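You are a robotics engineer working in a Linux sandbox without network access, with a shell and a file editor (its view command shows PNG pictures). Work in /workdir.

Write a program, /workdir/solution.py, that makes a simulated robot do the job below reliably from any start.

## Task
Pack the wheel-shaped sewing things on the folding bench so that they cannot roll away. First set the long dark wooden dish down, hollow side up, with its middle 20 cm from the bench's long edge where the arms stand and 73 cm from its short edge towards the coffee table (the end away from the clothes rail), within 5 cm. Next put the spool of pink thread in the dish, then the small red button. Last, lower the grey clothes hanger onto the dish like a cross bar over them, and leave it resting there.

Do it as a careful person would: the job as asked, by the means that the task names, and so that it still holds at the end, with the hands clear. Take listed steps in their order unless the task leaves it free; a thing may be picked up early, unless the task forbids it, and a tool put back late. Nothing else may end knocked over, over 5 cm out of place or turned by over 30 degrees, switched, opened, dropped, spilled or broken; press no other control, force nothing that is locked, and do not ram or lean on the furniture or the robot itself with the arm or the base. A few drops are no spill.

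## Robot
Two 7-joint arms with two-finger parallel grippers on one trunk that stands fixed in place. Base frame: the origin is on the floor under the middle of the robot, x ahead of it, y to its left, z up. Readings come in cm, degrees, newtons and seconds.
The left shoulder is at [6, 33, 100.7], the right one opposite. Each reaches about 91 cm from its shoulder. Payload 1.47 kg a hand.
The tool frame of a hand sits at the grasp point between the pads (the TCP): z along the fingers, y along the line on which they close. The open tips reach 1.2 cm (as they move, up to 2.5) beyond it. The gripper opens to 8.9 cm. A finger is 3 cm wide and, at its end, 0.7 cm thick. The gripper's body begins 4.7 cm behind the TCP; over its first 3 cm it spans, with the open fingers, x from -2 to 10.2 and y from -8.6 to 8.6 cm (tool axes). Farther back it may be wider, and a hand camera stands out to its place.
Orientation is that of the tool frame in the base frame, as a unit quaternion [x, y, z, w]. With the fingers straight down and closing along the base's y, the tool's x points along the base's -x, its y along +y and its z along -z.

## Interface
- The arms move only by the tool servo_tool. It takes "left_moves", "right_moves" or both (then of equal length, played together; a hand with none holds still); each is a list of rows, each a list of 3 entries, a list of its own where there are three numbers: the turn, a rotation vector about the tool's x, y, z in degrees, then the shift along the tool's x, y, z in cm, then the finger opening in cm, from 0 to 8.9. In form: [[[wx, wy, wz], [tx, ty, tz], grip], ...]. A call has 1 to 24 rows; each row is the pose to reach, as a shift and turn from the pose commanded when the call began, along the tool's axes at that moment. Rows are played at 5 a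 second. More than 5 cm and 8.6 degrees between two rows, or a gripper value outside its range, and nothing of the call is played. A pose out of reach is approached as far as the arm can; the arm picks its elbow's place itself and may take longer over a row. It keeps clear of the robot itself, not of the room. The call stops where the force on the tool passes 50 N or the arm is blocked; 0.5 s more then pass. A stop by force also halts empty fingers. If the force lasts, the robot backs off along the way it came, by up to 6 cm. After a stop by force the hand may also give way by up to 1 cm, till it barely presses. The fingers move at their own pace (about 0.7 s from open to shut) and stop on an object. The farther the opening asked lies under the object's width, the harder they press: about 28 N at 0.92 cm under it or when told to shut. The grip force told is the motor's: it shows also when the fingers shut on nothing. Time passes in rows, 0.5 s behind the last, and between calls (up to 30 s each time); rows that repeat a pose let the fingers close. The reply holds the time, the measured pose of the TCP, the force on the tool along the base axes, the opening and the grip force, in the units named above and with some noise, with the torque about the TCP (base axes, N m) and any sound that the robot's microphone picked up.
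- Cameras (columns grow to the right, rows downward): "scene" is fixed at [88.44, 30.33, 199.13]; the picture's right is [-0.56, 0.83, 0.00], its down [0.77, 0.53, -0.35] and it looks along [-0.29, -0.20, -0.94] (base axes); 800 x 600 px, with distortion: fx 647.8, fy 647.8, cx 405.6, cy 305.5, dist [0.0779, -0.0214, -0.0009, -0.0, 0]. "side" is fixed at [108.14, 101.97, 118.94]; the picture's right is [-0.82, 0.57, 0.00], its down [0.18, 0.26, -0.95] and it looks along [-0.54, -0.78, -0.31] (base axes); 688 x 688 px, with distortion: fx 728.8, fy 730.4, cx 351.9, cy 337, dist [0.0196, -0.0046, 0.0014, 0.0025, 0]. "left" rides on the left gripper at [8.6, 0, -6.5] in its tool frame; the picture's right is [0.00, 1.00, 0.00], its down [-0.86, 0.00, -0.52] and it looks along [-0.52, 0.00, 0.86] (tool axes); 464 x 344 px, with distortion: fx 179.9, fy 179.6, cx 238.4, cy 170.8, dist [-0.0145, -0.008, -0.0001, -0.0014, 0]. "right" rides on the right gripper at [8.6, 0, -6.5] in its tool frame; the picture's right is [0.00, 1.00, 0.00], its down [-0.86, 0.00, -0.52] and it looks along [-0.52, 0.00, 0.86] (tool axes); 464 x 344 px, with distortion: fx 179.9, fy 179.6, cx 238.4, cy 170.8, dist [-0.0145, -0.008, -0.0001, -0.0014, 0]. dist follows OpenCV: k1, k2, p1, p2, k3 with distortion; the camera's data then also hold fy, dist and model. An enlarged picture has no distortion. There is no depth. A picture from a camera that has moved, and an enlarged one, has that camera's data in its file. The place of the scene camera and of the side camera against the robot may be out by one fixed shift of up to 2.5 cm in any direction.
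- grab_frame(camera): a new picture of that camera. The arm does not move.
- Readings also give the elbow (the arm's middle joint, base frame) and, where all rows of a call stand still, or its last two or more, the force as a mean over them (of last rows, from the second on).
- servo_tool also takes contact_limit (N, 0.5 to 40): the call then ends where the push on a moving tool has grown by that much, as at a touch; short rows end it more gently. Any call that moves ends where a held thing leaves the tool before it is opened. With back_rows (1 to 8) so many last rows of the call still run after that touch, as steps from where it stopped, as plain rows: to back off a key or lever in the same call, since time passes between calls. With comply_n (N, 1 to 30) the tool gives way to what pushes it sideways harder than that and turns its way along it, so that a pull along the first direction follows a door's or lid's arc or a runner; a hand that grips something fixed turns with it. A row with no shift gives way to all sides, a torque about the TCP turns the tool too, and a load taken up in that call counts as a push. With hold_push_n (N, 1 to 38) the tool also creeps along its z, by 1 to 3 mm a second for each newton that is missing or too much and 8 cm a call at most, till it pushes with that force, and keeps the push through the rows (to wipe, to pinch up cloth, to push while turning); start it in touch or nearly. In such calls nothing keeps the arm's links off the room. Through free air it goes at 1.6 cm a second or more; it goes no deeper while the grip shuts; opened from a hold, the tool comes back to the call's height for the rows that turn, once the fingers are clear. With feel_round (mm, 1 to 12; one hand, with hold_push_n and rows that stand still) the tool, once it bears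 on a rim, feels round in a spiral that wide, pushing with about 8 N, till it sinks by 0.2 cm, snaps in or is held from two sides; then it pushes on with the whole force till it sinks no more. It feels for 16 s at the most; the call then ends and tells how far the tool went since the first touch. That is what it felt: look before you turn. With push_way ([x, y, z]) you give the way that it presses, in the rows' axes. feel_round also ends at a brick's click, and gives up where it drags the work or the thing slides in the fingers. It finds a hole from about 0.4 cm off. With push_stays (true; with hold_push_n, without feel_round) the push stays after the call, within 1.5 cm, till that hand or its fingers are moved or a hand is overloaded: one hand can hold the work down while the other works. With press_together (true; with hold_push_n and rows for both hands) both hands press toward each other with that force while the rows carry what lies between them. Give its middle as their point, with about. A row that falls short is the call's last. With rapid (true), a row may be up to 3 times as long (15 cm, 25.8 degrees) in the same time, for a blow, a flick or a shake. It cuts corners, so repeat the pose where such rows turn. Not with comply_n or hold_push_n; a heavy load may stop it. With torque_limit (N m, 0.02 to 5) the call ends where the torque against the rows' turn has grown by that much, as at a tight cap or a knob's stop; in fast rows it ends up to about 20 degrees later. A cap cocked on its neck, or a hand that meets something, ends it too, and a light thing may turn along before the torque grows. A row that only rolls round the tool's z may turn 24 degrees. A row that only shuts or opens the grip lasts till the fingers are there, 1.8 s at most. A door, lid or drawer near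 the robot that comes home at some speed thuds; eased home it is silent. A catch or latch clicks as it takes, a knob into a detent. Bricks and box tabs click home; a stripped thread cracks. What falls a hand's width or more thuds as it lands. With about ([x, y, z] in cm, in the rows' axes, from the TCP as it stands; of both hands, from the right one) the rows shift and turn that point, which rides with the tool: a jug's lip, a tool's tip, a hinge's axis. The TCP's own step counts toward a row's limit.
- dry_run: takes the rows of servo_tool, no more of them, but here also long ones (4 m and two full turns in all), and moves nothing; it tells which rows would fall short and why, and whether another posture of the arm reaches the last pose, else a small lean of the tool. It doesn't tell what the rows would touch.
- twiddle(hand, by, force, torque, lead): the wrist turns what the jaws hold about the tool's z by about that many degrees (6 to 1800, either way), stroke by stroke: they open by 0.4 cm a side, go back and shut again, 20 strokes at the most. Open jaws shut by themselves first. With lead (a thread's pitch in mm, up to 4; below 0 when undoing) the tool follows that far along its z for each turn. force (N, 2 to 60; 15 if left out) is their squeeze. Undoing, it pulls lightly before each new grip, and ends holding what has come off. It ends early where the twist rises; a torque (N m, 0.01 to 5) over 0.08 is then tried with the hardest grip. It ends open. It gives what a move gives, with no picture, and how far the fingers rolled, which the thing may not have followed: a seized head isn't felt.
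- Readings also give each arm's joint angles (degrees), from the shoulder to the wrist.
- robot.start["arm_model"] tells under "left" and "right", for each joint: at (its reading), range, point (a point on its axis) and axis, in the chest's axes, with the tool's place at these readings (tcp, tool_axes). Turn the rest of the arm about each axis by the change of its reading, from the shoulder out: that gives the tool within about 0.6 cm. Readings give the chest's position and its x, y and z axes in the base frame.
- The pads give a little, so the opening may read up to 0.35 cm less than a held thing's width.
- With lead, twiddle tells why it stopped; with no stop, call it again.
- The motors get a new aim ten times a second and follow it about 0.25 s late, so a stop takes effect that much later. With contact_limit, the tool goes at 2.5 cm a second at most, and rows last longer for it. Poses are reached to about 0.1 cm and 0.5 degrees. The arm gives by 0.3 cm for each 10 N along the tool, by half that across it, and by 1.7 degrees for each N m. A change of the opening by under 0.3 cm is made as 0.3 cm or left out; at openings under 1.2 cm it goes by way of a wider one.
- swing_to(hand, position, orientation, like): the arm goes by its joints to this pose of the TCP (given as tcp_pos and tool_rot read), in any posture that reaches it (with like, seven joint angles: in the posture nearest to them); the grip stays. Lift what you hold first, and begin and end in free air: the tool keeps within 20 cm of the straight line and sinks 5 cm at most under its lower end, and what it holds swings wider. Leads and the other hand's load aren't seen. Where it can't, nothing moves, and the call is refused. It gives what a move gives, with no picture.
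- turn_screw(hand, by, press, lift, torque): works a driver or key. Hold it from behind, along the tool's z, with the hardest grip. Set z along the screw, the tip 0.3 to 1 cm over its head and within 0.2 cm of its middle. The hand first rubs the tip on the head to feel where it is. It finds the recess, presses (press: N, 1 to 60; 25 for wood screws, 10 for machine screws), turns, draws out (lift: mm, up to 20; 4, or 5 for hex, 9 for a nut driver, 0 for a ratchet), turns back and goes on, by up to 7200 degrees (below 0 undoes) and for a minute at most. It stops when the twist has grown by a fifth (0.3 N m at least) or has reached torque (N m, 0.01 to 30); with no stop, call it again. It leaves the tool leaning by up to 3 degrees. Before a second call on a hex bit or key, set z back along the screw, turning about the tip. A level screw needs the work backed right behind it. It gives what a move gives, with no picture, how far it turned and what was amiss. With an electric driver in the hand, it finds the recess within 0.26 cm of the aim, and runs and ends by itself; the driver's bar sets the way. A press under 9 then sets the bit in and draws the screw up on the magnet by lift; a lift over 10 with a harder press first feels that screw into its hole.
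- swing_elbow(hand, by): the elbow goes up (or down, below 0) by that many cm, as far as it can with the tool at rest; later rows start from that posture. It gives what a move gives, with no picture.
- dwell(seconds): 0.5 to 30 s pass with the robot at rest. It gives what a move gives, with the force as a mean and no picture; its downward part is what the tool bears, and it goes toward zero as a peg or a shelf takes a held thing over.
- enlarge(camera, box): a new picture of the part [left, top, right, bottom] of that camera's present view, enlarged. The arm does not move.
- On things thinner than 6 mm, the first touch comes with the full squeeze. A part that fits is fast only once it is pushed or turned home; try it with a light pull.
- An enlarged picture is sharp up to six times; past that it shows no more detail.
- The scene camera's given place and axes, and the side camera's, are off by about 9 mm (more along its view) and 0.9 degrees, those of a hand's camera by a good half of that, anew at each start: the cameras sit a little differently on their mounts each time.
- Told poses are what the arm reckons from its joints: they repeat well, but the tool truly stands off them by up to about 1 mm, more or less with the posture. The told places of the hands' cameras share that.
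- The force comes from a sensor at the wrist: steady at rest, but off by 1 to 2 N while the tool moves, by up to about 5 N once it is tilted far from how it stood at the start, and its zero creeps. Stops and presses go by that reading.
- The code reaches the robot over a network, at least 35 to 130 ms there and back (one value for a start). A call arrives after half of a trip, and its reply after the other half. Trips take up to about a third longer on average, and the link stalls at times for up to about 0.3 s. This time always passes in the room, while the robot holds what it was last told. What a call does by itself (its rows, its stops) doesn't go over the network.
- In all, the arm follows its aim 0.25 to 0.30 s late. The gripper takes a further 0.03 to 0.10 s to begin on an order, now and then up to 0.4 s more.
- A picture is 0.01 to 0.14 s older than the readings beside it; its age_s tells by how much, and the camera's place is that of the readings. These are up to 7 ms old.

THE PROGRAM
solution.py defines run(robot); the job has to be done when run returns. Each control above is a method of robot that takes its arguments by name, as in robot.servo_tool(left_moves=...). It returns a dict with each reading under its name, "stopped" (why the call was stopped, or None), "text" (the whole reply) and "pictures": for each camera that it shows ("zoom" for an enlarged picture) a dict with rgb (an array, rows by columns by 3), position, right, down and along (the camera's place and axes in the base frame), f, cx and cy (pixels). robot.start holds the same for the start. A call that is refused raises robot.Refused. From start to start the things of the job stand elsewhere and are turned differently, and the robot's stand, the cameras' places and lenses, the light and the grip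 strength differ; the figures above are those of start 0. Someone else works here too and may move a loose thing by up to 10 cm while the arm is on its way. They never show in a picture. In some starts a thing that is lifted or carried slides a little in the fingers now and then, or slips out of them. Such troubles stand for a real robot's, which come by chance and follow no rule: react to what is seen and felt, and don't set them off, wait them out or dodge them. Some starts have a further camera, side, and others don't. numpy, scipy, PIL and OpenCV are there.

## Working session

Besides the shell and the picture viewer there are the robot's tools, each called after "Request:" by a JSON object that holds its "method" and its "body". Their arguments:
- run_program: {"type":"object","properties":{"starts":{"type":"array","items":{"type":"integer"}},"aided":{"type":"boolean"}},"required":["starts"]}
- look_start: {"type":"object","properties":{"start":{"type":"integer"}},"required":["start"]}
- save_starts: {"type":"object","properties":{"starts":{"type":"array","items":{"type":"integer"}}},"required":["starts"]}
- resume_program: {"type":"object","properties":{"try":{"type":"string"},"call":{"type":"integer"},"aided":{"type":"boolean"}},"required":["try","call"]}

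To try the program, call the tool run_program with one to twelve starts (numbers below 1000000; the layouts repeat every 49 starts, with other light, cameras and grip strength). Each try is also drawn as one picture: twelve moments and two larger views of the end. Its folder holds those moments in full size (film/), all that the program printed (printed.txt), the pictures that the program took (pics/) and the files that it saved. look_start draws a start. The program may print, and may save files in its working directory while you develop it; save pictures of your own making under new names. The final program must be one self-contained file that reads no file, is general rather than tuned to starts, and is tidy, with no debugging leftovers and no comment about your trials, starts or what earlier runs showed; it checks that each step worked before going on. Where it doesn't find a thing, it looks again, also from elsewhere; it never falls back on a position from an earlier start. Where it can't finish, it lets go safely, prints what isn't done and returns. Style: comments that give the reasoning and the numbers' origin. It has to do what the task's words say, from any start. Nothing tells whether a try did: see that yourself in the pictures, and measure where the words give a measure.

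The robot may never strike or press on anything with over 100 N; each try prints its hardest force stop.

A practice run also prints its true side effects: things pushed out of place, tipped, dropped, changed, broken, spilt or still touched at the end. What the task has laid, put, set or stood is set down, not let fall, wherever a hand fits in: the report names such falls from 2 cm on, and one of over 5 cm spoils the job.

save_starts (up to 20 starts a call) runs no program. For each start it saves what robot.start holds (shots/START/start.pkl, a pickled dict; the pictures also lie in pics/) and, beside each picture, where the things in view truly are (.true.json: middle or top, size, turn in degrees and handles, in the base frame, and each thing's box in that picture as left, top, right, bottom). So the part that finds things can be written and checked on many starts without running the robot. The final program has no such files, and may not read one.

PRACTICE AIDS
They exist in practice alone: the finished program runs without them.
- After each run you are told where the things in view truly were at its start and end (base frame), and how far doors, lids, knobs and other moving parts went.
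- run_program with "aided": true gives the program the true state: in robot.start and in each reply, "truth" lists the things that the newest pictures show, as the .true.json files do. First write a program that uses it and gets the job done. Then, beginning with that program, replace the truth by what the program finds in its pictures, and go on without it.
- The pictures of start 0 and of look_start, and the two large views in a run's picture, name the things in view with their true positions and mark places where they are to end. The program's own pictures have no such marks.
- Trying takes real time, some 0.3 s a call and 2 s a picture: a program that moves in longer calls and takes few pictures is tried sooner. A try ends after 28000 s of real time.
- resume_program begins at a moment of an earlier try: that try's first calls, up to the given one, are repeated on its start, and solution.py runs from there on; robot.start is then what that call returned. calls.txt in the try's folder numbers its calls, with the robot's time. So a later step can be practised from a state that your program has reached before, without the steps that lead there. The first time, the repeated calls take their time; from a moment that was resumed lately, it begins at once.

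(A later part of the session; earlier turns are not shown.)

```bash
cd /workdir && cat src/a_geometry.py src/d_hand.py
```

```text
"""Set the wooden dish at its place, put spool and button in, lay the hanger across.

The program works in rounds: it looks the bench over with the two hand cameras, does the
first step that the pictures show to be still open, and looks again. So a slip, or a thing
that somebody has moved, only leads to that step being done anew.

Units are cm, degrees and newtons, in the robot's base frame unless said otherwise.
"""
import copy
from collections import namedtuple

import cv2
import numpy as np
from scipy import ndimage
from scipy.optimize import least_squares, minimize
from scipy.spatial import cKDTree
from scipy.spatial.transform import Rotation

# The task's measures for the dish's middle.
FROM_LONG_EDGE, FROM_SHORT_EDGE, TOLERANCE = 20.0, 73.0, 5.0

X, Y, UP = np.eye(3)


class Setback(Exception):
    """A step went wrong in a way that a fresh look and another go may mend."""


class DeadEnd(Exception):
    """The job cannot be carried on."""


# ------------------------------------------------------------------ geometry

def unit(v):
    return v / np.linalg.norm(v, axis=-1, keepdims=True)


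def turn(rotation_vector):
    return Rotation.from_rotvec(rotation_vector, degrees=True).as_matrix()


def rotation_vector(matrix):
    return Rotation.from_matrix(matrix).as_rotvec(degrees=True)


def heading(v):
    return np.degrees(np.arctan2(v[1], v[0]))


def angle_between(a, b):
    return np.degrees(np.arccos(np.clip(unit(a) @ unit(b), -1, 1)))


def ramp(value, low, high):
    """0 at `low`, 1 at `high`, straight in between."""
    return np.clip((value - low) / (high - low), 0, 1)


class Pose:
    """A frame with origin p and axes R. Calling it takes points out of that frame."""

    def __init__(self, p=(0, 0, 0), R=np.eye(3)):
        self.p, self.R = np.array(p, float), R

    def __call__(self, points):
        return np.asarray(points) @ self.R.T + self.p

    def __matmul__(self, other):
        return Pose(self(other.p), self.R @ other.R)

    def inverse(self):
        return Pose(-self.p @ self.R, self.R.T)

    def shifted(self, by):
        return Pose(self.p + by, self.R)

    def nudged(self, by):
        """Shifted by by[:3] and turned by by[3:] about its own origin."""
        return Pose(self.p + by[:3], turn(by[3:]) @ self.R)

    def toward(self, other, share):
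        return self.nudged(share * np.r_[other.p - self.p, rotation_vector(other.R @ self.R.T)])

    def apart(self, other):
        """Distance and angle to another pose."""
        return np.linalg.norm(other.p - self.p), np.linalg.norm(rotation_vector(other.R @ self.R.T))


def level(p, yaw=0.0):
    return Pose(p, turn(yaw * UP))


def pointing_down(yaw, tilt):
    """Tool axes with the camera's side toward `yaw` and the fingers leaning that way by `tilt`."""
    return turn(yaw * UP) @ turn(-tilt * Y) @ turn(180 * X)


# Points on a thing's edges or rods, and the way the edge runs at each. Seen in a picture,
# an edge runs with its dark side on the right.
Outline = namedtuple("Outline", "points tangents")


def outline(lines, spacing):
    points, tangents = [], []
    for line in lines:
        for a, b in zip(np.array(line[:-1], float), np.array(line[1:], float)):
            n = max(1, round(np.linalg.norm(b - a) / spacing))
            points += [a + (b - a) * (i + 0.5) / n for i in range(n)]
            tangents += [unit(b - a)] * n
    return Outline(np.array(points), np.array(tangents))


# ------------------------------------------------------------------ shapes

FULL_OPEN = 8.9
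FINGER_HALF_WIDTH = 1.5


def tip_reach(width):
    """How far the fingertips stand beyond the TCP, as gauged against a flat top."""
    return np.interp(width, [0, 2, 3, 4, 5, 7, FULL_OPEN], [2.4, 2.46, 2.42, 2.34, 2.19, 1.8, 1.13])


def hand_boxes(width):
    """Boxes (low corner, high corner) round the +y half of a hand, in the tool frame."""
    tip, pad = tip_reach(width), width / 2
    return np.array([
        [[-1.5, pad, tip - 1.7], [1.5, pad + 0.8, tip]],              # fingertip
        [[-1.5, pad, tip - 4.0], [1.5, pad + 1.4, tip - 1.7]],        # finger
        [[-1.8, pad - 0.3, tip - 5.8], [1.8, pad + 3.0, tip - 4.0]],  # knuckle
        [[-2.0, 0.0, -8.0], [2.0, pad + 4.5, tip - 5.8]],             # linkage
        [[-4.0, 0.0, -25.0], [4.0, 6.5, -6.5]],                       # body
        [[0.0, 0.0, -12.0], [10.4, 2.5, -4.6]],                       # camera on its stalk
    ])


def corners(box):
    return np.stack(np.meshgrid(*box.T), -1).reshape(-1, 3)


def hand_gap(tool, boxes, points):
    """The least distance from the hand's boxes to the points."""
    local = tool.inverse()(points)[:, None]
    local[..., 1] = abs(local[..., 1])
    outside = np.maximum(np.maximum(boxes[:, 0] - local, local - boxes[:, 1]), 0)
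    return np.sqrt((outside ** 2).sum(-1).min(initial=np.inf))


def finger_outline():
    """The edges of the wide-open fingers that the hand's own camera sees against the room."""
    pad, tip = 4.44, 1.13
    lines = np.array([
        [(1.5, pad + 0.25, tip), (1.5, pad + 0.65, tip)],   # end
        [(1.5, pad + 0.78, 0.9), (1.5, pad + 0.78, -0.2)],  # back, thin part
        [(1.5, pad + 0.88, -0.8), (1.5, pad + 0.88, -2.4)],  # back, thick part
        [(-1.1, pad, 1.09), (1.1, pad, 1.09)],              # pad, lower edge
        [(-1.38, pad, -3.0), (-1.38, pad, 0.6)],            # pad, far edge
    ])
    return outline(list(lines) + list(lines[:, ::-1] * [1, -1, 1]), 0.2)


# The dish's frame has its origin on the bench under its middle and x along its length.
# It is 43 by 12.4 cm and 9.3 cm high at its ends; the curves below are fitted to its rim
# and floor. It stands on two skids that lie 5 cm to either side of the middle.
DISH_HALF_LENGTH, DISH_WALL = 21.45, 0.5


def dish_half_width(x):
    t = np.minimum((x / DISH_HALF_LENGTH) ** 2, 1)
    return 6.14 - 2.27 * t - 1.24 * t ** 2


def dish_inside(x, y):
    """Height of the dish's inner face over the bench."""
    t = np.minimum((x / DISH_HALF_LENGTH) ** 2, 1)
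    floor, rim = 2.1 + 7.5 * t - 1.4 * t ** 2, 3.95 + 6.5 * t - 1.15 * t ** 2
    return floor + (rim - floor) * np.minimum((y / dish_half_width(x)) ** 2, 1)


def dish_points(along, across):
    """Points of the inner face, given as shares (-1 to 1) of half length and half width."""
    along, across = np.broadcast_arrays(along, across)
    x = along.ravel() * DISH_HALF_LENGTH
    y = across.ravel() * dish_half_width(x)
    return np.c_[x, y, dish_inside(x, y)]


def dish_outline():
    # The edge seen against the bench is the middle of the wall's thickness.
    half = np.r_[dish_points(np.linspace(-1, 1, 31), 1), dish_points(1, np.linspace(0.8, -1, 7))]
    half -= DISH_WALL / 2 * UP
    return outline([half, half * [-1, -1, 1]], 1.0)


def dish_cloud():
    face = dish_points(np.linspace(-1, 1, 37)[:, None], np.linspace(-1, 1, 11))
    skids = [(x, y, 0.0) for x in (-5, 5) for y in np.arange(-4, 4.1)]
    return np.r_[face, skids]


# The hanger's frame has its origin in the middle of its straight bar, x along that bar and
# y toward the hook. It is 43 by 22.2 cm, of rod 0.7 cm thick; these are the rod's bends.
ROD_RADIUS, HANGER_MIDDLE = 0.35, np.array([0, 6.0, 0])
HANGER_HALF = np.array([(0, 0, 0), (19.5, 0, 0), (20.6, 0.55, 0), (21.15, 1.6, 0), (20.85, 2.7, 0),
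                        (20.0, 3.3, 0), (3.6, 11.9, 0), (0, 13.0, 0)])
HANGER_HOOK = [(0, 13, 0), (0, 15.6, 0), (-2, 17.8, 0), (-2.45, 19.1, 0), (-2.1, 20.4, 0), (-1, 21.3, 0),
               (1, 21.3, 0), (2.1, 20.4, 0), (2.5, 18.6, 0)]

# Spool (2.8 by 4.3 cm) and button (2.2 by 0.4 cm) as stacks of discs about their middle:
# radius, bottom, top, and whether the disc is white rather than of the thing's own colour.
SPOOL_DISCS = [(1.4, -2.15, -1.8, True), (1.22, -1.8, 1.8, False), (1.4, 1.8, 2.15, True)]
BUTTON_DISCS = [(1.08, -0.2, 0.2, False)]
CIRCLE = np.array([turn(a * UP) @ X for a in range(0, 360, 20)])

FINGERS, DISH_RIM = finger_outline(), dish_outline()
HANGER_RODS = outline([HANGER_HALF, HANGER_HALF * [-1, 1, 1], HANGER_HOOK], 1.0)


# ------------------------------------------------------------------ the arms

class Link:
    """The robot's controls, with the newest readings kept."""

    def __init__(self, robot):
        self.robot, self.readings = robot, robot.start

    def call(self, control, **arguments):
        try:
            reply = getattr(self.robot, control)(**arguments)
        except self.robot.Refused as refusal:
            raise Setback(f"{control} was refused: {refusal}") from refusal
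        if "left_tcp_pos" in reply:
            self.readings = reply
        return reply


class Hand:
    """One arm with its gripper and camera."""

    def __init__(self, link, side):
        self.link, self.side, self.sign = link, side, 1 if side == "left" else -1
        self.opening, self.load = FULL_OPEN, None
        self.mount = self.wood = None
        self.postures = {}
        start = link.readings
        self.model = model = start["arm_model"][side]
        self.chest = Pose(start["chest position"], np.array(start["chest axes"]).T)
        _, shoulder, _, elbow, wrist, _, _ = np.array(model["point"])
        self.shoulder = self.chest(shoulder)
        self.arm_length = np.linalg.norm(elbow - shoulder) + np.linalg.norm(wrist - elbow)
        to_tcp = np.array(model["tool_axes"]) @ (model["tcp"] - wrist)
        self.wrist_behind, self.wrist_aside = to_tcp[2], np.hypot(*to_tcp[:2])
        self.first_view = View(start["pictures"][side], self.pose, self.width)

    def reading(self, name):
        return self.link.readings[f"{self.side}_{name}"]

    @property
    def pose(self):
        return Pose(self.reading("tcp_pos"), Rotation.from_quat(self.reading("tool_rot")).as_matrix())

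    @property
    def width(self):
        return self.reading("grip_width")

    @property
    def holding(self):
        return self.load is not None and self.width > self.load.width - 0.4

    def look(self):
        view = View(self.link.call("grab_frame", camera=self.side)["pictures"][self.side], self.pose, self.width)
        return view.develop(self.mount, self.wood) if self.mount else view

    def posture(self, tool):
        """With the elbow up: how far the wrist is from the shoulder, and the last joint's roll."""
        x, z = tool.R[:, 0], tool.R[:, 2]
        flange = tool.p - self.wrist_behind * z - self.shoulder
        outward = unit(flange * [1, 1, 0]) + 0.7 * UP
        outward = unit(outward - (outward @ z) * z)
        roll = np.degrees(np.arctan2(np.cross(x, outward) @ z, x @ outward))
        return np.linalg.norm(flange - self.wrist_aside * outward), roll

    def strain(self, tool):
        """Nothing for an easy pose, more near the arm's limits, infinite beyond them."""
        stretch, roll = self.posture(tool)
        slack = min(self.arm_length - stretch, stretch - 19)  # folded tighter, the arm meets itself
        # The last joint turns to 175 degrees; the rest is kept for the elbow's own swing.
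        if slack < 1 or abs(roll) > 130:
            return np.inf
        cost = 4 * max(0, 3 - slack) + 0.06 * abs(roll)
        if angle_between(tool.R[:, 2], -UP) > 40:
            # With the fingers nearly in line with the forearm, the wrist's two rolls run far from that estimate.
            fifth, _, last = abs(self.elbow_up(tool)[4:])
            cost += 0.3 * max(0, fifth - 50) + 1.5 * max(0, last - 120)
        return cost

    def within_reach(self, tool):
        """The same pose, or one nearer to or farther from the shoulder that the arm has room for."""
        outward = unit((tool.p - self.shoulder) * [1, 1, 0])
        for _ in range(30):
            stretch = self.posture(tool)[0]
            if 25 < stretch < self.arm_length - 2.5:
                break
            tool = tool.shifted(outward if stretch < 40 else -outward)
        return tool

    def tool_at(self, angles):
        """Where the arm model puts the tool at these joint angles."""
        pose = self.chest
        for angle, at, point, axis in zip(angles, *(np.array(self.model[key]) for key in ("at", "point", "axis"))):
            pose = pose @ Pose(point, turn((angle - at) * axis)) @ Pose(-point)
        return pose @ Pose(self.model["tcp"], np.array(self.model["tool_axes"]).T)

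    def elbow_up(self, tool):
        """Joint angles for a pose with the elbow up, which keeps them far from their stops.

        A rough guess is refined on the arm model; the third joint, which swings the elbow out, is held near 0.
        """
        key = tuple(np.r_[tool.p, 50 * tool.R.ravel()].round())
        if key in self.postures:
            return self.postures[key]
        azimuth = heading(tool.p - self.wrist_behind * tool.R[:, 2] - self.shoulder)
        guess = np.array([-self.sign * azimuth, 30, 0, 100, 0, 60 - 1.7 * angle_between(tool.R[:, 2], -UP),
                          self.sign * self.posture(tool)[1]])
        low, high = np.array(self.model["range"]).T

        def misses(angles):
            at = self.tool_at(angles)
            return np.r_[at.p - tool.p, 0.3 * rotation_vector(at.R @ tool.R.T), 0.003 * (angles - guess), 0.02 * angles[2]]

        self.postures[key] = least_squares(misses, np.clip(guess, low + 1, high - 1), bounds=(low, high), max_nfev=40).x
        return self.postures[key]

    def swing(self, tool):
        distance, angle = self.pose.apart(tool)
        if distance > 0.5 or angle > 2:
            self.link.call("swing_to", hand=self.side, position=tool.p.tolist(), like=self.elbow_up(tool).tolist(),
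                           orientation=Rotation.from_matrix(tool.R).as_quat().tolist())
            self.check_arrival(tool)

    def check_arrival(self, tool):
        distance, angle = self.pose.apart(tool)
        if self.load and not self.holding:
            raise Setback("the thing has left the fingers")
        if distance > 1.0 or angle > 4:
            raise Setback(f"the {self.side} hand did not get there ({self.link.readings['stopped'] or 'fell short'})")

    def play(self, poses, **options):
        """Run through poses; gives why the run was stopped, if it was."""
        for first in range(0, len(poses), 24):
            steps = [self.pose.inverse() @ pose for pose in poses[first:first + 24]]
            rows = [[rotation_vector(step.R).tolist(), step.p.tolist(), self.opening] for step in steps]
            stopped = self.link.call("servo_tool", **{f"{self.side}_moves": rows}, **options)["stopped"]
            if stopped:
                return stopped
            self.check_arrival(poses[first:first + 24][-1])
        return None

    def follow(self, waypoints, pace=3.0):
        """Go through waypoints at up to `pace` cm, or twice as many degrees, a row; start and stop softly."""
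        waypoints = [self.pose] + waypoints
        lengths = [max(distance, angle / 2, 1e-6)
                   for distance, angle in map(Pose.apart, waypoints, waypoints[1:])]
        passed = np.r_[0, np.cumsum(lengths)]
        rows = int(passed[-1] / pace) + 4
        speeds = np.minimum(np.minimum(np.arange(1, rows + 1), np.arange(rows, 0, -1)), 4)
        legs = np.interp(np.cumsum(speeds) / speeds.sum() * passed[-1], passed, np.arange(len(waypoints)))
        whole = np.minimum(legs.astype(int), len(lengths) - 1)
        self.play([waypoints[i].toward(waypoints[i + 1], leg - i) for i, leg in zip(whole, legs)])
        self.check_arrival(waypoints[-1])

    def feel(self, tool, force=2.0, pace=0.3):
        """Go there slowly and stop at a touch; gives the way that was left."""
        here = self.pose
        rows = int(here.apart(tool)[0] / pace) + 1
        self.play([here.toward(tool, (i + 1) / rows) for i in range(rows)], contact_limit=force)
        return self.pose.apart(tool)[0]

    def fingers(self, opening):
        self.opening = float(np.clip(opening, 0, FULL_OPEN))
        self.link.call("servo_tool", **{f"{self.side}_moves": [[[0, 0, 0], [0, 0, 0], self.opening]] * 2})
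```

```bash
cd /workdir && cat src/c_things.py
```

```text
# ------------------------------------------------------------------ the things

# A way to hold a thing: the tool's pose in the thing's frame, what speaks against it, the
# thing's width between the pads, and the opening with which to come and to let go.
Grip = namedtuple("Grip", "tool cost width opening")


def grip_from_above(point, yaw, tilt, width, opening, cost, toward_corner=0.0):
    """The fingertips' lowest corner level with `point`, their end's middle right over it.

    A tilted finger reaches lowest at one corner; `toward_corner` brings the point nearer that.
    """
    axes = pointing_down(yaw, tilt)
    over = axes @ [-np.sign(tilt) * toward_corner, 0, tip_reach(width)]
    lowest = axes @ [-np.sign(tilt) * FINGER_HALF_WIDTH, 0, tip_reach(width)]
    return Grip(Pose(point - np.r_[over[:2], lowest[2]], axes), cost, width, opening)


class Thing:
    """Something to be moved: where it was last seen, its shape and the ways to hold it."""

    name, cloud = "", None
    pose, on_dish = None, False
    lying = False  # on its side
    thin = False   # so thin that the fingertips have to feel for what it lies on
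    lift = 1.0     # the least height at which it is carried
    margin = 1.5   # kept from other things on the way
    slide = 1.5    # how much lower it can come to hang and still be in the fingers

    def points(self, pose=None):
        return (pose or self.pose)(self.cloud)

    def twins(self, pose):
        """The poses in which it looks just as in this one."""
        return [pose]

    def way_back(self, tool):
        """From the grip to where the hand waits and looks: clear over a standing spool."""
        return 6.0 * UP

    def carried(self, tool):
        """The tool's pose in the thing's frame once it hangs in the fingers."""
        return tool


class Dish(Thing):
    name, cloud, lift, margin = "dish", dish_cloud(), 3.5, 2.0

    def twins(self, pose):
        return [pose, pose @ level((0, 0, 0), 180)]

    def leftward(self, pose):
        """The twin whose x points to the robot's left."""
        return max(self.twins(pose), key=lambda twin: twin.R[1, 0])

    def grips(self):
        """A pinch on the middle of the rim, for the dish is wider than the fingers open.

        The wall rises at only 25 degrees, so the fingers come in nearly level. At 60 degrees
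        from the vertical the knuckles are just clear of the bench; more upright grips are
        for when the wrist would come too near the shoulder.
        """
        grips = []
        for tilt, inset, height, cost in ((60, 5.6, 3.8, 0), (52, 5.4, 3.9, 15), (44, 5.2, 4.0, 30)):
            z = turn(tilt * X) @ -UP
            for way in (1, -1):
                axes = np.c_[way * X, np.cross(z, way * X), z]
                # The camera goes on the side away from the spool and the button, if it can.
                grips.append(Grip(Pose((0, -inset, height), axes), cost + 8 * (way > 0), 0.85, 2.7))
        # Where something has rolled under the rim's middle: 5.5 cm along the rim's arc, whose centre is 39 cm up.
        arcs = [Pose(39 * UP, turn(angle * Y)) @ Pose(-39 * UP) for angle in (9, -9)]
        return grips + [grip._replace(tool=arc @ grip.tool, cost=grip.cost + 35) for grip in grips[:4] for arc in arcs]

    def way_back(self, tool):
        return -5.0 * tool.R[:, 2]

    def carried(self, tool):
        """Its weight turns the wall into line with the pads, 73 degrees from the vertical."""
        return tool.nudged(np.r_[0, 0, 0, (73 - angle_between(tool.R[:, 2], -UP)) * X])

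    def refine(self, views, guess, reaches=(2.0, 1.0, 0.5)):
        return snap(views, guess, DISH_RIM, (2, 2, 0, 0, 0, 6), reaches)

    def find(self, views, bench, dish):
        """From afar the two cameras may disagree by 1 cm, so the fit is left that loose."""
        pose, met = self.refine(views, sweep_for_dish(views, bench), reaches=(2.0, 1.2, 1.2))
        if met > 0.6:
            self.pose = pose
        return met > 0.6

    def look_closer(self, views, bench, dish):
        pose, met = self.refine(views, self.pose)
        if met > 0.6:
            self.pose = pose
        return met > 0.6 or self.find(views, bench, dish)

    def covers(self, point, margin=0.0):
        x, y, _ = self.pose.inverse()(point)
        return abs(x) < DISH_HALF_LENGTH - margin and abs(y) < dish_half_width(x) - margin

    def hides(self, point, view):
        """Whether a camera's line of sight to a point goes through the dish, 1 cm or more inside its rim."""
        x, y, z = self.pose.inverse()(np.linspace(point, view.camera.p, 200)).T
        inside = (abs(x) < DISH_HALF_LENGTH - 1) & (abs(y) < dish_half_width(x) - 1)
        return np.any(inside & (abs(z - dish_inside(x, y)) < 0.3))

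    def floor(self, point):
        return self.pose.p[2] + dish_inside(*self.pose.inverse()(point)[:2])


class Hanger(Thing):
    name, thin, lift, margin = "hanger", True, 5.0, 3.0  # long and light, it may sag at an end
    raised = False  # not flat on the bench
    cloud = np.r_[HANGER_RODS.points + ROD_RADIUS * UP, HANGER_RODS.points - ROD_RADIUS * UP]

    def grips(self):
        """Across a rod: in the bar's middle, or far enough out to stay off the dish's rim.

        The slanted arms are taken only clear of the strap hooks, which lie 10 to 14.5 cm out.
        """
        outer, inner = HANGER_HALF[5:7]
        places = [(x, 0.0, 0.0, 0.8 * abs(x)) for x in (0, 2, -2, 9, -9, 12, -12, 15, -15, 17, -17)]
        places += [(side * x, np.interp(x, *np.c_[inner, outer][:2]), side * heading(outer - inner), 0.8 * x + 4)
                   for x in (8.5, 17) for side in (1, -1)]
        return [grip_from_above(np.array([x, y, -ROD_RADIUS]), yaw + way, tilt, 0.7, 2.6, cost + 1.2 * abs(tilt))
                for x, y, yaw, cost in places for way in (0, 180) for tilt in range(-20, 21, 5)]

    def refine(self, views, guess, free, reaches=(2.0, 1.2, 0.7, 0.5)):
        freedom = (2, 2, 2, 10, 10, 6) if free else (2, 2, 0, 0, 0, 6)
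        pose, met = snap(views, guess @ Pose(HANGER_MIDDLE), Outline(HANGER_RODS.points - HANGER_MIDDLE, HANGER_RODS.tangents),
                         freedom, reaches, rod=True)
        return pose @ Pose(-HANGER_MIDDLE), met

    def find(self, views, bench, dish):
        """Flat on the bench if that explains the pictures, else raised or aslant."""
        pose, met = self.refine(views, sweep_for_hanger(views, bench, bench.height + ROD_RADIUS), free=False)
        self.raised = False
        if met < 0.7:
            for height in (2.7, 5.2):  # leaning on the dish, lying on it
                higher, better = self.refine(views, sweep_for_hanger(views, bench, bench.height + height), free=True)
                if better > met + 0.1 * (not self.raised) and higher(HANGER_MIDDLE)[2] > bench.height + 0.7:
                    pose, met, self.raised = higher, better, True
        if met > 0.45:
            self.pose, self.on_dish = pose, self.raised and any(dish.covers(point) for point in self.points(pose))
        return met > 0.45

    def look_closer(self, views, bench, dish):
        pose, met = self.refine(views, self.pose, free=self.raised, reaches=(1.2, 0.7, 0.5))
        if met > 0.55:
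            self.pose = pose
        return met > 0.55


class Wheel(Thing):
    """Spool or button: told by its colour, and placed by drawing it over the pictures."""

    colour, discs, can_lie = "", [], False
    enough = 0.0    # the least sum of matches over the views that counts as a find
    hidden = False  # out of sight, and taken to be under the dish

    @property
    def cloud(self):
        return np.concatenate([radius * CIRCLE[::2] + z * UP for radius, low, high, _ in self.discs
                               for z in np.linspace(low, high, 2 + int(high - low))])

    def resting(self, point, ground, lying, yaw=0.0):
        """Its pose over a point, on a ground of that height."""
        radius, _, top, _ = self.discs[-1]
        axes = turn(yaw * UP) @ turn(90 * lying * Y)
        return Pose(np.r_[point[:2], ground + (radius if lying else top)], axes)

    def twins(self, pose):
        yaws = (0, 180) if self.lying else range(0, 360, 15)
        return [pose.nudged(np.r_[0, 0, 0, yaw * UP]) for yaw in yaws]

    def find(self, views, bench, dish):
        """Try each patch of its colour: on the bench or in the dish, standing or lying."""
        best, tried = (self.enough, None, None, None), []
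        for view in views:
            for pixel in blobs(view, self.colour):
                for on_dish in (False, True):
                    point = view.hit(pixel, bench.height + self.discs[-1][2] + 2.5 * on_dish)
                    if bench.margin(point) < -1 or (on_dish and not dish.covers(point, -1)):
                        continue
                    if not any(was == on_dish and np.linalg.norm(point - at) < 1.5 for at, was in tried):
                        tried.append((point, on_dish))
                        ground = dish.floor if on_dish else lambda _: bench.height
                        seeing = [other for other in views if on_dish or not dish.hides(point, other)]
                        for score, pose, lying in self.fits(seeing, point, ground):
                            if score > best[0] and (dish.covers(pose.p) if on_dish else bench.margin(pose.p) > -1):
                                best = (score, pose, lying, on_dish)
        if best[1]:
            self.score, self.pose, self.lying, self.on_dish = best
            self.hidden = False
        return best[1] is not None

    def may_be_hidden(self, bench, dish):
        """Only the dish, or what is in it, can hide it. So it is counted as under the dish's left end,
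        till the dish has been emptied and moved by its whole length."""
        if not self.hidden:
            self.hidden, self.on_dish, self.lying = True, False, self.can_lie
            self.pose = self.resting(dish.leftward(dish.pose)(15 * X), bench.height, self.lying)
        return dish.covers(self.pose.p, -5)

    def fits(self, views, point, ground):
        patches = [Patch(view, point, self.colour) for view in views]
        for lying, yaw in [(False, 0)] + [(True, yaw) for yaw in (0, 45, 90, 135) if self.can_lie]:
            def posed(x):
                at = point + np.r_[x[:2], 0]
                return self.resting(at, ground(at), lying, yaw + x[2:].sum())

            x, score = climb(lambda x: sum(patch.match(posed(x), self.discs) for patch in patches),
                             np.array([0.6, 0.6, 20.0][:2 + lying]))
            yield score, posed(x), lying

    def look_closer(self, views, bench, dish):
        """One picture cannot tell heights apart, so the thing is taken to be on the same ground."""
        ground = dish.floor if self.on_dish else lambda _: bench.height
        # From straight above the spool shows no pink, so its old place is tried as well.
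        points = [self.pose.p] + [views[-1].hit(pixel, self.pose.p[2]) for pixel in blobs(views[-1], self.colour)]
        fits = [fit for point in points if np.linalg.norm(point - self.pose.p) < 15
                for fit in self.fits(views[-1:], point, ground)]
        score, pose, lying = max(fits, key=lambda fit: fit[0], default=(0, None, None))
        if score > 0.4:
            self.score, self.pose, self.lying = score, pose, lying
        return score > 0.4


class Spool(Wheel):
    name, colour, discs, can_lie, slide, margin = "spool", "pink", SPOOL_DISCS, True, 3.5, 1.8
    enough = 1.1  # two views' worth, for in one view the button beside a glare looks much like it

    def grips(self):
        """Low on its sides when it stands; by its two ends, or across, when it lies."""
        tilts = range(-35, 36, 5)
        if not self.lying:
            return [grip_from_above(-1.35 * UP, 0, tilt, 2.8, 4.6, 0.5 * abs(tilt)) for tilt in tilts]
        upright = Pose(R=turn(-90 * Y))
        grips = [grip_from_above(-0.9 * UP, yaw, tilt, width, width + 1.8, cost + 0.5 * abs(tilt))
                 for yaw, width, cost in ((90, 4.3, 0), (0, 2.6, 8)) for tilt in tilts]
        return [grip._replace(tool=upright @ grip.tool) for grip in grips]


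class Button(Wheel):
    name, colour, discs, thin, lift = "button", "red", BUTTON_DISCS, True, 0.8
    enough = 0.4  # one view's worth, for glare or the spool may blank it in the others

    def grips(self):
        """By its edge. A tilted fingertip meets less of that edge, so tilt weighs heavily."""
        return [grip_from_above(-0.2 * UP, 0, tilt, 2.2, 3.7, 3.0 * abs(tilt), min(1.1, 0.075 * abs(tilt)))
                for tilt in range(-30, 31, 5)]
```

```bash
cd /workdir && cat src/b_vision.py
```

```text
# ------------------------------------------------------------------ seeing

class View:
    """A hand camera's picture, with the hand's pose and the maps drawn from its colours."""

    def __init__(self, picture, tool, width):
        self.rgb, self.tool, self.width = picture["rgb"].astype(np.float32), tool, width
        axes = np.c_[picture["right"], picture["down"], picture["along"]]
        self.told = self.camera = Pose(picture["position"], Rotation.from_matrix(axes).as_matrix())
        self.focal = np.array([picture["f"], picture.get("fy", picture["f"])])
        self.centre = np.array([picture["cx"], picture["cy"]])
        self.distortion = np.array(picture.get("dist", np.zeros(5)), float)
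        self.maps = {}

    def develop(self, mount, wood):
        """Correct the camera's pose by `mount` and sort the colours against that of the wood.

        Divided by the bench's colour, the wood is (1, 1, 1) under any light or colour cast.
        Red over green is then about 3 for the button, 1.6 for the thread and under 1 for
        anything white or grey; blue over green is 1.1 for the button and 1.4 for the thread.
        The dish is a quarter as bright as the wood, a shadow on the wood half as bright.
        """
        self.camera = self.tool @ mount @ self.tool.inverse() @ self.told
        r, g, b = cv2.split(cv2.GaussianBlur(self.rgb, (0, 0), 0.7) / np.float32(wood))
        # The added constants keep the grain of dark places from counting as colour.
        rosy, bluish = (r - g) / (r + g + 0.3), (b - g) / (b + g + 0.15)
        # A coloured patch ends at half its own peak, so that glare does not change its size.
        peak = np.maximum(cv2.dilate(rosy, np.ones((5, 5), np.uint8)), 0.01)
        coloured = ramp(rosy / peak, 0.35, 0.65) * ramp(peak, 0.07, 0.12)
        # The dish is faintly red, so in the dark only the button's strong red counts.
        coloured *= np.maximum(ramp(r, 0.25, 0.35), ramp(peak, 0.16, 0.22))
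        deep_red = ramp(peak - np.maximum(bluish, 0), 0.12, 0.24)
        self.maps = {
            "light": r,
            "dark": ramp(r, 0.55, 0.35),
            "grey": b - r,
            "bluish": bluish,
            "wood": ramp(abs(bluish), 0.09, 0.05) * ramp(abs(rosy), 0.09, 0.05) * ramp(r, 0.35, 0.45),
            "red": coloured * (0.7 + 0.3 * deep_red),
            "pink": coloured * (1 - 0.6 * deep_red),
            "white": ramp(rosy, 0.05, 0.0) * ramp(bluish, 0.05, 0.1) * ramp(g, 0.4, 0.55),
        }
        fingers = [self.tool(corners(box) * [1, side, 1]) for box in hand_boxes(self.width)[:4] for side in (1, -1)]
        self.maps = self.without(fingers).maps
        return self

    def without(self, bodies):
        """A copy that is blind where the bodies, each a set of points, show."""
        hidden = np.zeros(self.rgb.shape[:2], np.uint8)
        for points in bodies:
            cv2.fillConvexPoly(hidden, cv2.convexHull(np.int32(np.rint(self.project(points, limit=np.inf)))), 1)
        hidden = cv2.dilate(hidden, np.ones((5, 5), np.uint8)) > 0
        view = copy.copy(self)
        view.maps = {name: np.where(hidden, np.nan, values) for name, values in self.maps.items()}
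        return view

    def project(self, points, limit=3.5):
        """Pixels of points; far off the picture where the lens model no longer holds."""
        local = self.camera.inverse()(points)
        x, y = (local[..., i] / np.maximum(local[..., 2], 0.5) for i in (0, 1))
        rr = x * x + y * y
        k1, k2, p1, p2, k3 = self.distortion
        capped = np.minimum(rr, 3.5)
        radial = 1 + capped * (k1 + capped * (k2 + capped * k3))
        pixels = np.stack([x * radial + 2 * p1 * x * y + p2 * (rr + 2 * x * x),
                           y * radial + 2 * p2 * x * y + p1 * (rr + 2 * y * y)], -1)
        return np.where((rr < limit)[..., None], pixels * self.focal + self.centre, -1e3)

    def hit(self, pixel, height):
        """Where the ray through a pixel comes down to a height."""
        matrix = np.r_[np.c_[np.diag(self.focal), self.centre], [UP]]
        ray = self.camera.R @ np.r_[cv2.undistortPoints(np.array([[pixel]], float), matrix, self.distortion).ravel(), 1]
        return self.camera.p + ray * (height - self.camera.p[2]) / min(ray[2], -0.01)

    def scale(self, points):
        """Pixels to the cm at these points."""
        return self.focal[0] / np.maximum(self.camera.inverse()(points)[..., 2], 1)

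    def read(self, name, pixels):
        """A map's values at pixels; NaN off the picture and behind the fingers."""
        return ndimage.map_coordinates(self.maps[name], [pixels[..., 1], pixels[..., 0]], order=1, cval=np.nan)

    def normals(self, pose, shape):
        """Pixels of an outline, and the way from its dark to its light side at each."""
        pixels = self.project(pose(shape.points))
        along = self.project(pose(shape.points + 0.05 * shape.tangents)) - pixels + 1e-9
        return pixels, unit(np.c_[along[:, 1], -along[:, 0]])

    def seek(self, pose, shape, reach, rod):
        """Look up to `reach` cm to both sides of an outline for the edge or rod it stands for.

        Gives the pixels found, their normals, which points are in sight and which were found.
        """
        pixels, normals = self.normals(pose, shape)
        scale = self.scale(pose(shape.points))[:, None]
        steps = np.linspace(-1, 1, 41)
        offsets = steps * np.maximum(reach * scale, 1.5)

        def profile(name, aside):
            return self.read(name, pixels[:, None] + (offsets + aside)[..., None] * normals[:, None])

        if rod:
            wide = ROD_RADIUS * scale
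            middle = (profile("grey", -0.5 * wide) + profile("grey", 0.5 * wide)) / 2
            response = middle - np.maximum(profile("grey", -1.5 * wide - 1.5), profile("grey", 1.5 * wide + 1.5))
        else:
            inner = profile("light", -1.2)
            response = (profile("light", 1.2) - inner) * ramp(inner, 0.85, 0.6)
        in_sight = ~np.isnan(response[:, len(steps) // 2])
        response = np.nan_to_num(response) * (1 - 0.25 * steps ** 2)  # of two alike, take the nearer
        best, each = response.argmax(1), np.arange(len(pixels))
        found = in_sight & (response[each, best] > 0.06) & (abs(steps[best]) < 1)
        return pixels + offsets[each, best, None] * normals, normals, in_sight, found


def snap(views, pose, shape, freedom, reaches, rod=False):
    """Pull an outline onto the pictures; gives its pose and the share of it that was met.

    `freedom` is how far each of three shifts and three turns may be expected to be off.
    """
    freedom, x = np.array(freedom, float), np.zeros(6)
    for reach in reaches:
        sought = [view.seek(pose.nudged(x * freedom), shape, reach, rod) for view in views]

        def misses(x):
            points = pose.nudged(x * freedom)(shape.points)
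            return np.concatenate([((view.project(points) - pixels) * normals).sum(1)[found] / view.scale(points)[found]
                                   for view, (pixels, normals, _, found) in zip(views, sought)])

        x = least_squares(lambda x: np.r_[misses(x) / (0.25 * reach), 0.5 * x], x, loss="cauchy", max_nfev=25).x
    in_sight = sum(entry[2].sum() for entry in sought)
    return pose.nudged(x * freedom), (abs(misses(x)) < 0.6 * reaches[-1]).sum() / max(in_sight, 30)


def wood_colour(views):
    """The bench is the warmest large patch in sight: far more red than blue."""
    pixels = np.concatenate([view.rgb[::3, ::3].reshape(-1, 3) for view in views])
    warmth = pixels[:, 0] - pixels[:, 2]
    return np.median(pixels[warmth > 0.75 * np.percentile(warmth, 92)], axis=0)


def camera_mount(views, wood):
    """How the camera sits off its told place, from where the open fingers show in its pictures.

    Only the fingers stay dark in every picture. They fix the camera's shift and its roll;
    what is left of its pitch and yaw matters little for things that are near the fingers.
    """
    first = views[0]
    brightest = np.max([cv2.GaussianBlur(view.rgb[..., 0], (0, 0), 0.7) for view in views], axis=0) / wood[0]
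    first.camera, first.maps = first.tool.inverse() @ first.told, {"light": brightest}
    normals = first.normals(Pose(), FINGERS)[1]
    grid = np.arange(-2.1, 2.11, 0.15)  # some four times the mount's stated error
    shifts = np.stack(np.meshgrid(grid, grid, grid), -1).reshape(-1, 3)
    pixels = first.project(FINGERS.points + shifts[:, None])
    outer, inner = (np.log(np.clip(first.read("light", pixels + 2.5 * way * normals), 0.1, 0.7)) for way in (1, -1))
    shift = shifts[np.nan_to_num(outer - inner).mean(1).argmax()]
    # In the camera's own axes the roll is the turn about z.
    camera = first.camera
    first.camera = Pose()
    fingers, met = snap([first], camera.inverse() @ Pose(shift), FINGERS, (0.5, 0.5, 0.5, 0, 0, 1), (0.25, 0.15, 0.1))
    if met < 0.4:
        raise DeadEnd("a hand camera does not show its own fingers")
    return (camera @ fingers).inverse()


class Chart:
    """A grid over the ground that the arms can reach, for maps as seen from straight above."""

    CELL = 0.5

    def __init__(self, cell=CELL):
        self.cell = cell
        self.xy = np.stack(np.meshgrid(np.arange(30, 105, cell), np.arange(-95, 95, cell), indexing="ij"), -1)

    def points(self, height):
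        return np.dstack([self.xy, np.full(self.xy.shape[:2], height)])

    def layers(self, views, name, height):
        return np.array([view.read(name, view.project(self.points(height))) for view in views], np.float32)

    def merged(self, views, name, height):
        layers = self.layers(views, name, height)
        return np.nansum(layers, 0) / np.maximum(np.isfinite(layers).sum(0, dtype=np.float32), 1)

    def sweep(self, stencils, yaws, allowed=True):
        """The highest sum of the stencils (map, points, weights), with its place and yaw."""
        best = (-np.inf, None, None)
        half = int(max(np.linalg.norm(points, axis=1).max() for _, points, _ in stencils) / self.cell) + 1
        for yaw in yaws:
            total = 0
            for values, points, weights in stencils:
                kernel = np.zeros((2 * half + 1,) * 2, np.float32)
                cells = np.rint(level((0, 0, 0), yaw)(points)[:, :2] / self.cell).astype(int) + half
                np.add.at(kernel, tuple(cells.T), weights)
                total = total + cv2.filter2D(values, -1, kernel, borderType=cv2.BORDER_CONSTANT)
            cell = np.unravel_index(np.where(allowed, total, -np.inf).argmax(), total.shape)
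            if total[cell] > best[0]:
                best = (total[cell], self.xy[cell], yaw)
        return best


CHART = Chart()


def bench_height(views):
    """The height at which the pictures, laid onto a level plane, agree best with each other."""
    chart = Chart(1.0)

    def agreement(height):
        layers = chart.layers(views, "wood", height)
        detail = layers - ndimage.uniform_filter(np.nan_to_num(layers), (1, 7, 7))
        whole = ndimage.minimum_filter(np.isfinite(layers), (1, 7, 7))
        detail = np.where(whole, detail, 0).reshape(len(views), -1)
        products = detail @ detail.T
        return (products.sum() - products.trace()) / (products.trace() + 1e-6)

    rough = max(np.arange(55, 98, 1.5), key=agreement)  # from a low table to the arms' shoulders
    return max(rough + np.arange(-1.5, 1.6, 0.25), key=agreement)


class Bench:
    """The bench top: a frame at the corner that the task measures from, and its bare wood.

    The arms stand at the long edge, which has the clothes rail to their left; so the short
    edge toward the coffee table is the one to their right.
    """

    def __init__(self, views, height):
        edge, contrast = self.long_edge(views, height)
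        end, step = self.short_edge(views, edge)
        self.frame, self.height, self.plain = edge @ Pose(end * Y), height, contrast > 0.25 and step > 0.026
        self.on_top = self.margin(CHART.points(height)) > 0
        self.note_bare_wood(views)

    @staticmethod
    def long_edge(views, height):
        """The step up to the wood from the darker or bluer carpet, along a metre before the robot."""
        light, bluish, wood = (CHART.merged(views, name, height) for name in ("light", "bluish", "wood"))
        top = ramp(light, 0.5, 0.9) * ramp(bluish, 0.07, 0.02) * wood
        points = np.array([(x, y, 0) for x in (0, 0.5, 1, -0.5, -1, -1.5) for y in range(-50, 51)])
        weights = np.where(points[:, 0] < 0, -2, 2) / len(points)
        contrast, xy, yaw = CHART.sweep([(top, points, weights)], np.arange(-10, 10.1, 0.5), CHART.xy[..., 1] == 0)
        return level(np.r_[xy[0] - CHART.cell / 2, 0, height], yaw), contrast

    @staticmethod
    def short_edge(views, edge):
        """How far along the long edge the wood ends, and the step in colour there.

        Beyond that end the carpet can be as bright as the wood, but it is at least 0.04 bluer.
        The light's own hue drifts along the bench, so the wood's is taken from the stretch
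        before. Only the front 24 cm are looked at, for laundry lies behind them.
        """
        along = np.arange(0, -110, -0.25)
        strip = edge(np.stack(np.meshgrid(np.arange(2, 24, 0.5), along, [0.0]), -1).reshape(len(along), -1, 3))
        seen = np.ma.masked_invalid(np.hstack([view.read("bluish", view.project(strip)) for view in views]))
        colour = np.ma.median(seen, axis=1)
        colour = (colour - np.ma.median(colour[abs(along + 40) < 20])).filled(0.025)
        end = np.cumsum(np.clip(0.025 - colour, -0.02, 0.02)).argmax()
        before, beyond = colour[max(end - 24, 0):end + 1], colour[end:end + 24]
        return along[end], np.median(beyond) - max(np.median(before), 0)

    def margin(self, points):
        """How far points lie inside the two edges."""
        return self.frame.inverse()(points)[..., :2].min(-1)

    def is_covered(self, point):
        """Whether something broad lies within 2 cm, a finger's reach from its middle."""
        return self.covered[np.linalg.norm(CHART.xy - point[:2], axis=-1) < 2].any()

    def note_bare_wood(self, views):
        # A spot is bare if any camera sees wood there: the others may see glare or be blocked.
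        bare = np.nan_to_num(CHART.layers(views, "wood", self.height)).max(0) > 0.4
        self.room = ndimage.distance_transform_edt(ndimage.median_filter(bare, 3) & self.on_top) * CHART.cell
        # What is wider than 4 cm is laundry or the dish, not one of the small or thin things.
        self.covered = ndimage.binary_opening(~bare, np.ones((9, 9))) & self.on_top


def sweep_for_dish(views, bench):
    """A dark boat shape with lighter ground round it; its rim lies at several heights."""
    outward = np.cross(UP, DISH_RIM.tangents)
    stencils = []
    for low, high in ((0, 5), (5, 7.5), (7.5, 10)):
        band = (DISH_RIM.points[:, 2] > low) & (DISH_RIM.points[:, 2] <= high)
        rim, out = DISH_RIM.points[band], 1.5 * outward[band]
        dark = CHART.merged(views, "dark", bench.height + rim[:, 2].mean())
        stencils.append((dark, np.r_[rim - out, rim + out], np.repeat([1.0, -0.7], len(rim))))
    _, xy, yaw = CHART.sweep(stencils, range(0, 180, 3), bench.on_top)
    return level(np.r_[xy, bench.height], yaw)


def sweep_for_hanger(views, bench, height):
    """Thin grey lines in the hanger's shape."""
    rods = cv2.morphologyEx(CHART.merged(views, "grey", height), cv2.MORPH_TOPHAT, np.ones((5, 5), np.uint8))
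    rods = cv2.GaussianBlur(np.minimum(rods, 0.15), (0, 0), 1.2)
    _, xy, yaw = CHART.sweep([(rods, HANGER_RODS.points - HANGER_MIDDLE, 1.0)], range(0, 360, 3), bench.on_top)
    return level(np.r_[xy, height], yaw) @ Pose(-HANGER_MIDDLE)


class Patch:
    """A small square of a view round a spot, in which a drawn thing is held against the picture."""

    SIZE, SPAN = 72, 10.0  # pixels, and the cm they cover: over twice the spool's length

    def __init__(self, view, point, colour):
        self.view, self.zoom = view, self.SIZE / self.SPAN / view.scale(point)
        self.origin = view.project(point) - self.SIZE / 2 / self.zoom
        pixels = self.origin + np.dstack(np.meshgrid(*[np.arange(self.SIZE)] * 2)) / self.zoom
        coloured, white = view.read(colour, pixels), view.read("white", pixels)
        self.in_sight = np.isfinite(coloured)
        self.coloured, self.white = np.nan_to_num(coloured), np.nan_to_num(white)
        # Glare, carpet and cloth are white too; only what stands out from the square counts.
        self.white = np.maximum(self.white - self.white.sum() / max(self.in_sight.sum(), 1), 0)

    def match(self, pose, discs):
        """Near 1 where the discs, drawn from far to near, cover just their own colours.

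        What lies behind the fingers or off the square does not count against it, up to 40 % of the whole.
        """
        canvas, whole = np.zeros((self.SIZE, self.SIZE, 3), np.uint8), []
        eye = pose.inverse()(self.view.camera.p)[2]
        for radius, low, high, white in sorted(discs, key=lambda disc: -abs(disc[1] + disc[2] - 2 * eye)):
            rims = pose(np.r_[radius * CIRCLE + low * UP, radius * CIRCLE + high * UP])
            whole.append(np.clip((self.view.project(rims) - self.origin) * self.zoom, -500, 500))
            cv2.fillConvexPoly(canvas, cv2.convexHull(np.int32(16 * whole[-1])),
                               (0, 255, 0) if white else (255, 0, 0), cv2.LINE_AA, 4)
        area = cv2.contourArea(cv2.convexHull(np.float32(np.concatenate(whole))))
        coloured, white = (canvas[..., i] / 255 * self.in_sight for i in (0, 1))
        met = (coloured * self.coloured + white * self.white).sum()
        unexplained = (self.coloured * (1 - coloured)).sum()
        return met / max(coloured.sum() + white.sum() + unexplained, 0.6 * area, 1)


def blobs(view, colour):
    """The middles of the four largest patches of a colour, as pixels."""
    _, _, stats, centres = cv2.connectedComponentsWithStats(np.uint8(view.maps[colour] > 0.5))
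    areas = stats[1:, cv2.CC_STAT_AREA]
    return [centres[1 + i] for i in np.argsort(-areas)[:4] if areas[i] >= 4]


def climb(score, steps):
    """The arguments near zero at which a score is highest, and that score."""
    simplex = np.r_[[np.zeros(len(steps))], np.eye(len(steps))]
    result = minimize(lambda x: -score(x * steps), simplex[0], method="Nelder-Mead",
                      options={"initial_simplex": simplex, "xatol": 0.04, "fatol": 0.003, "maxfev": 120})
    return result.x * steps, -result.fun
```

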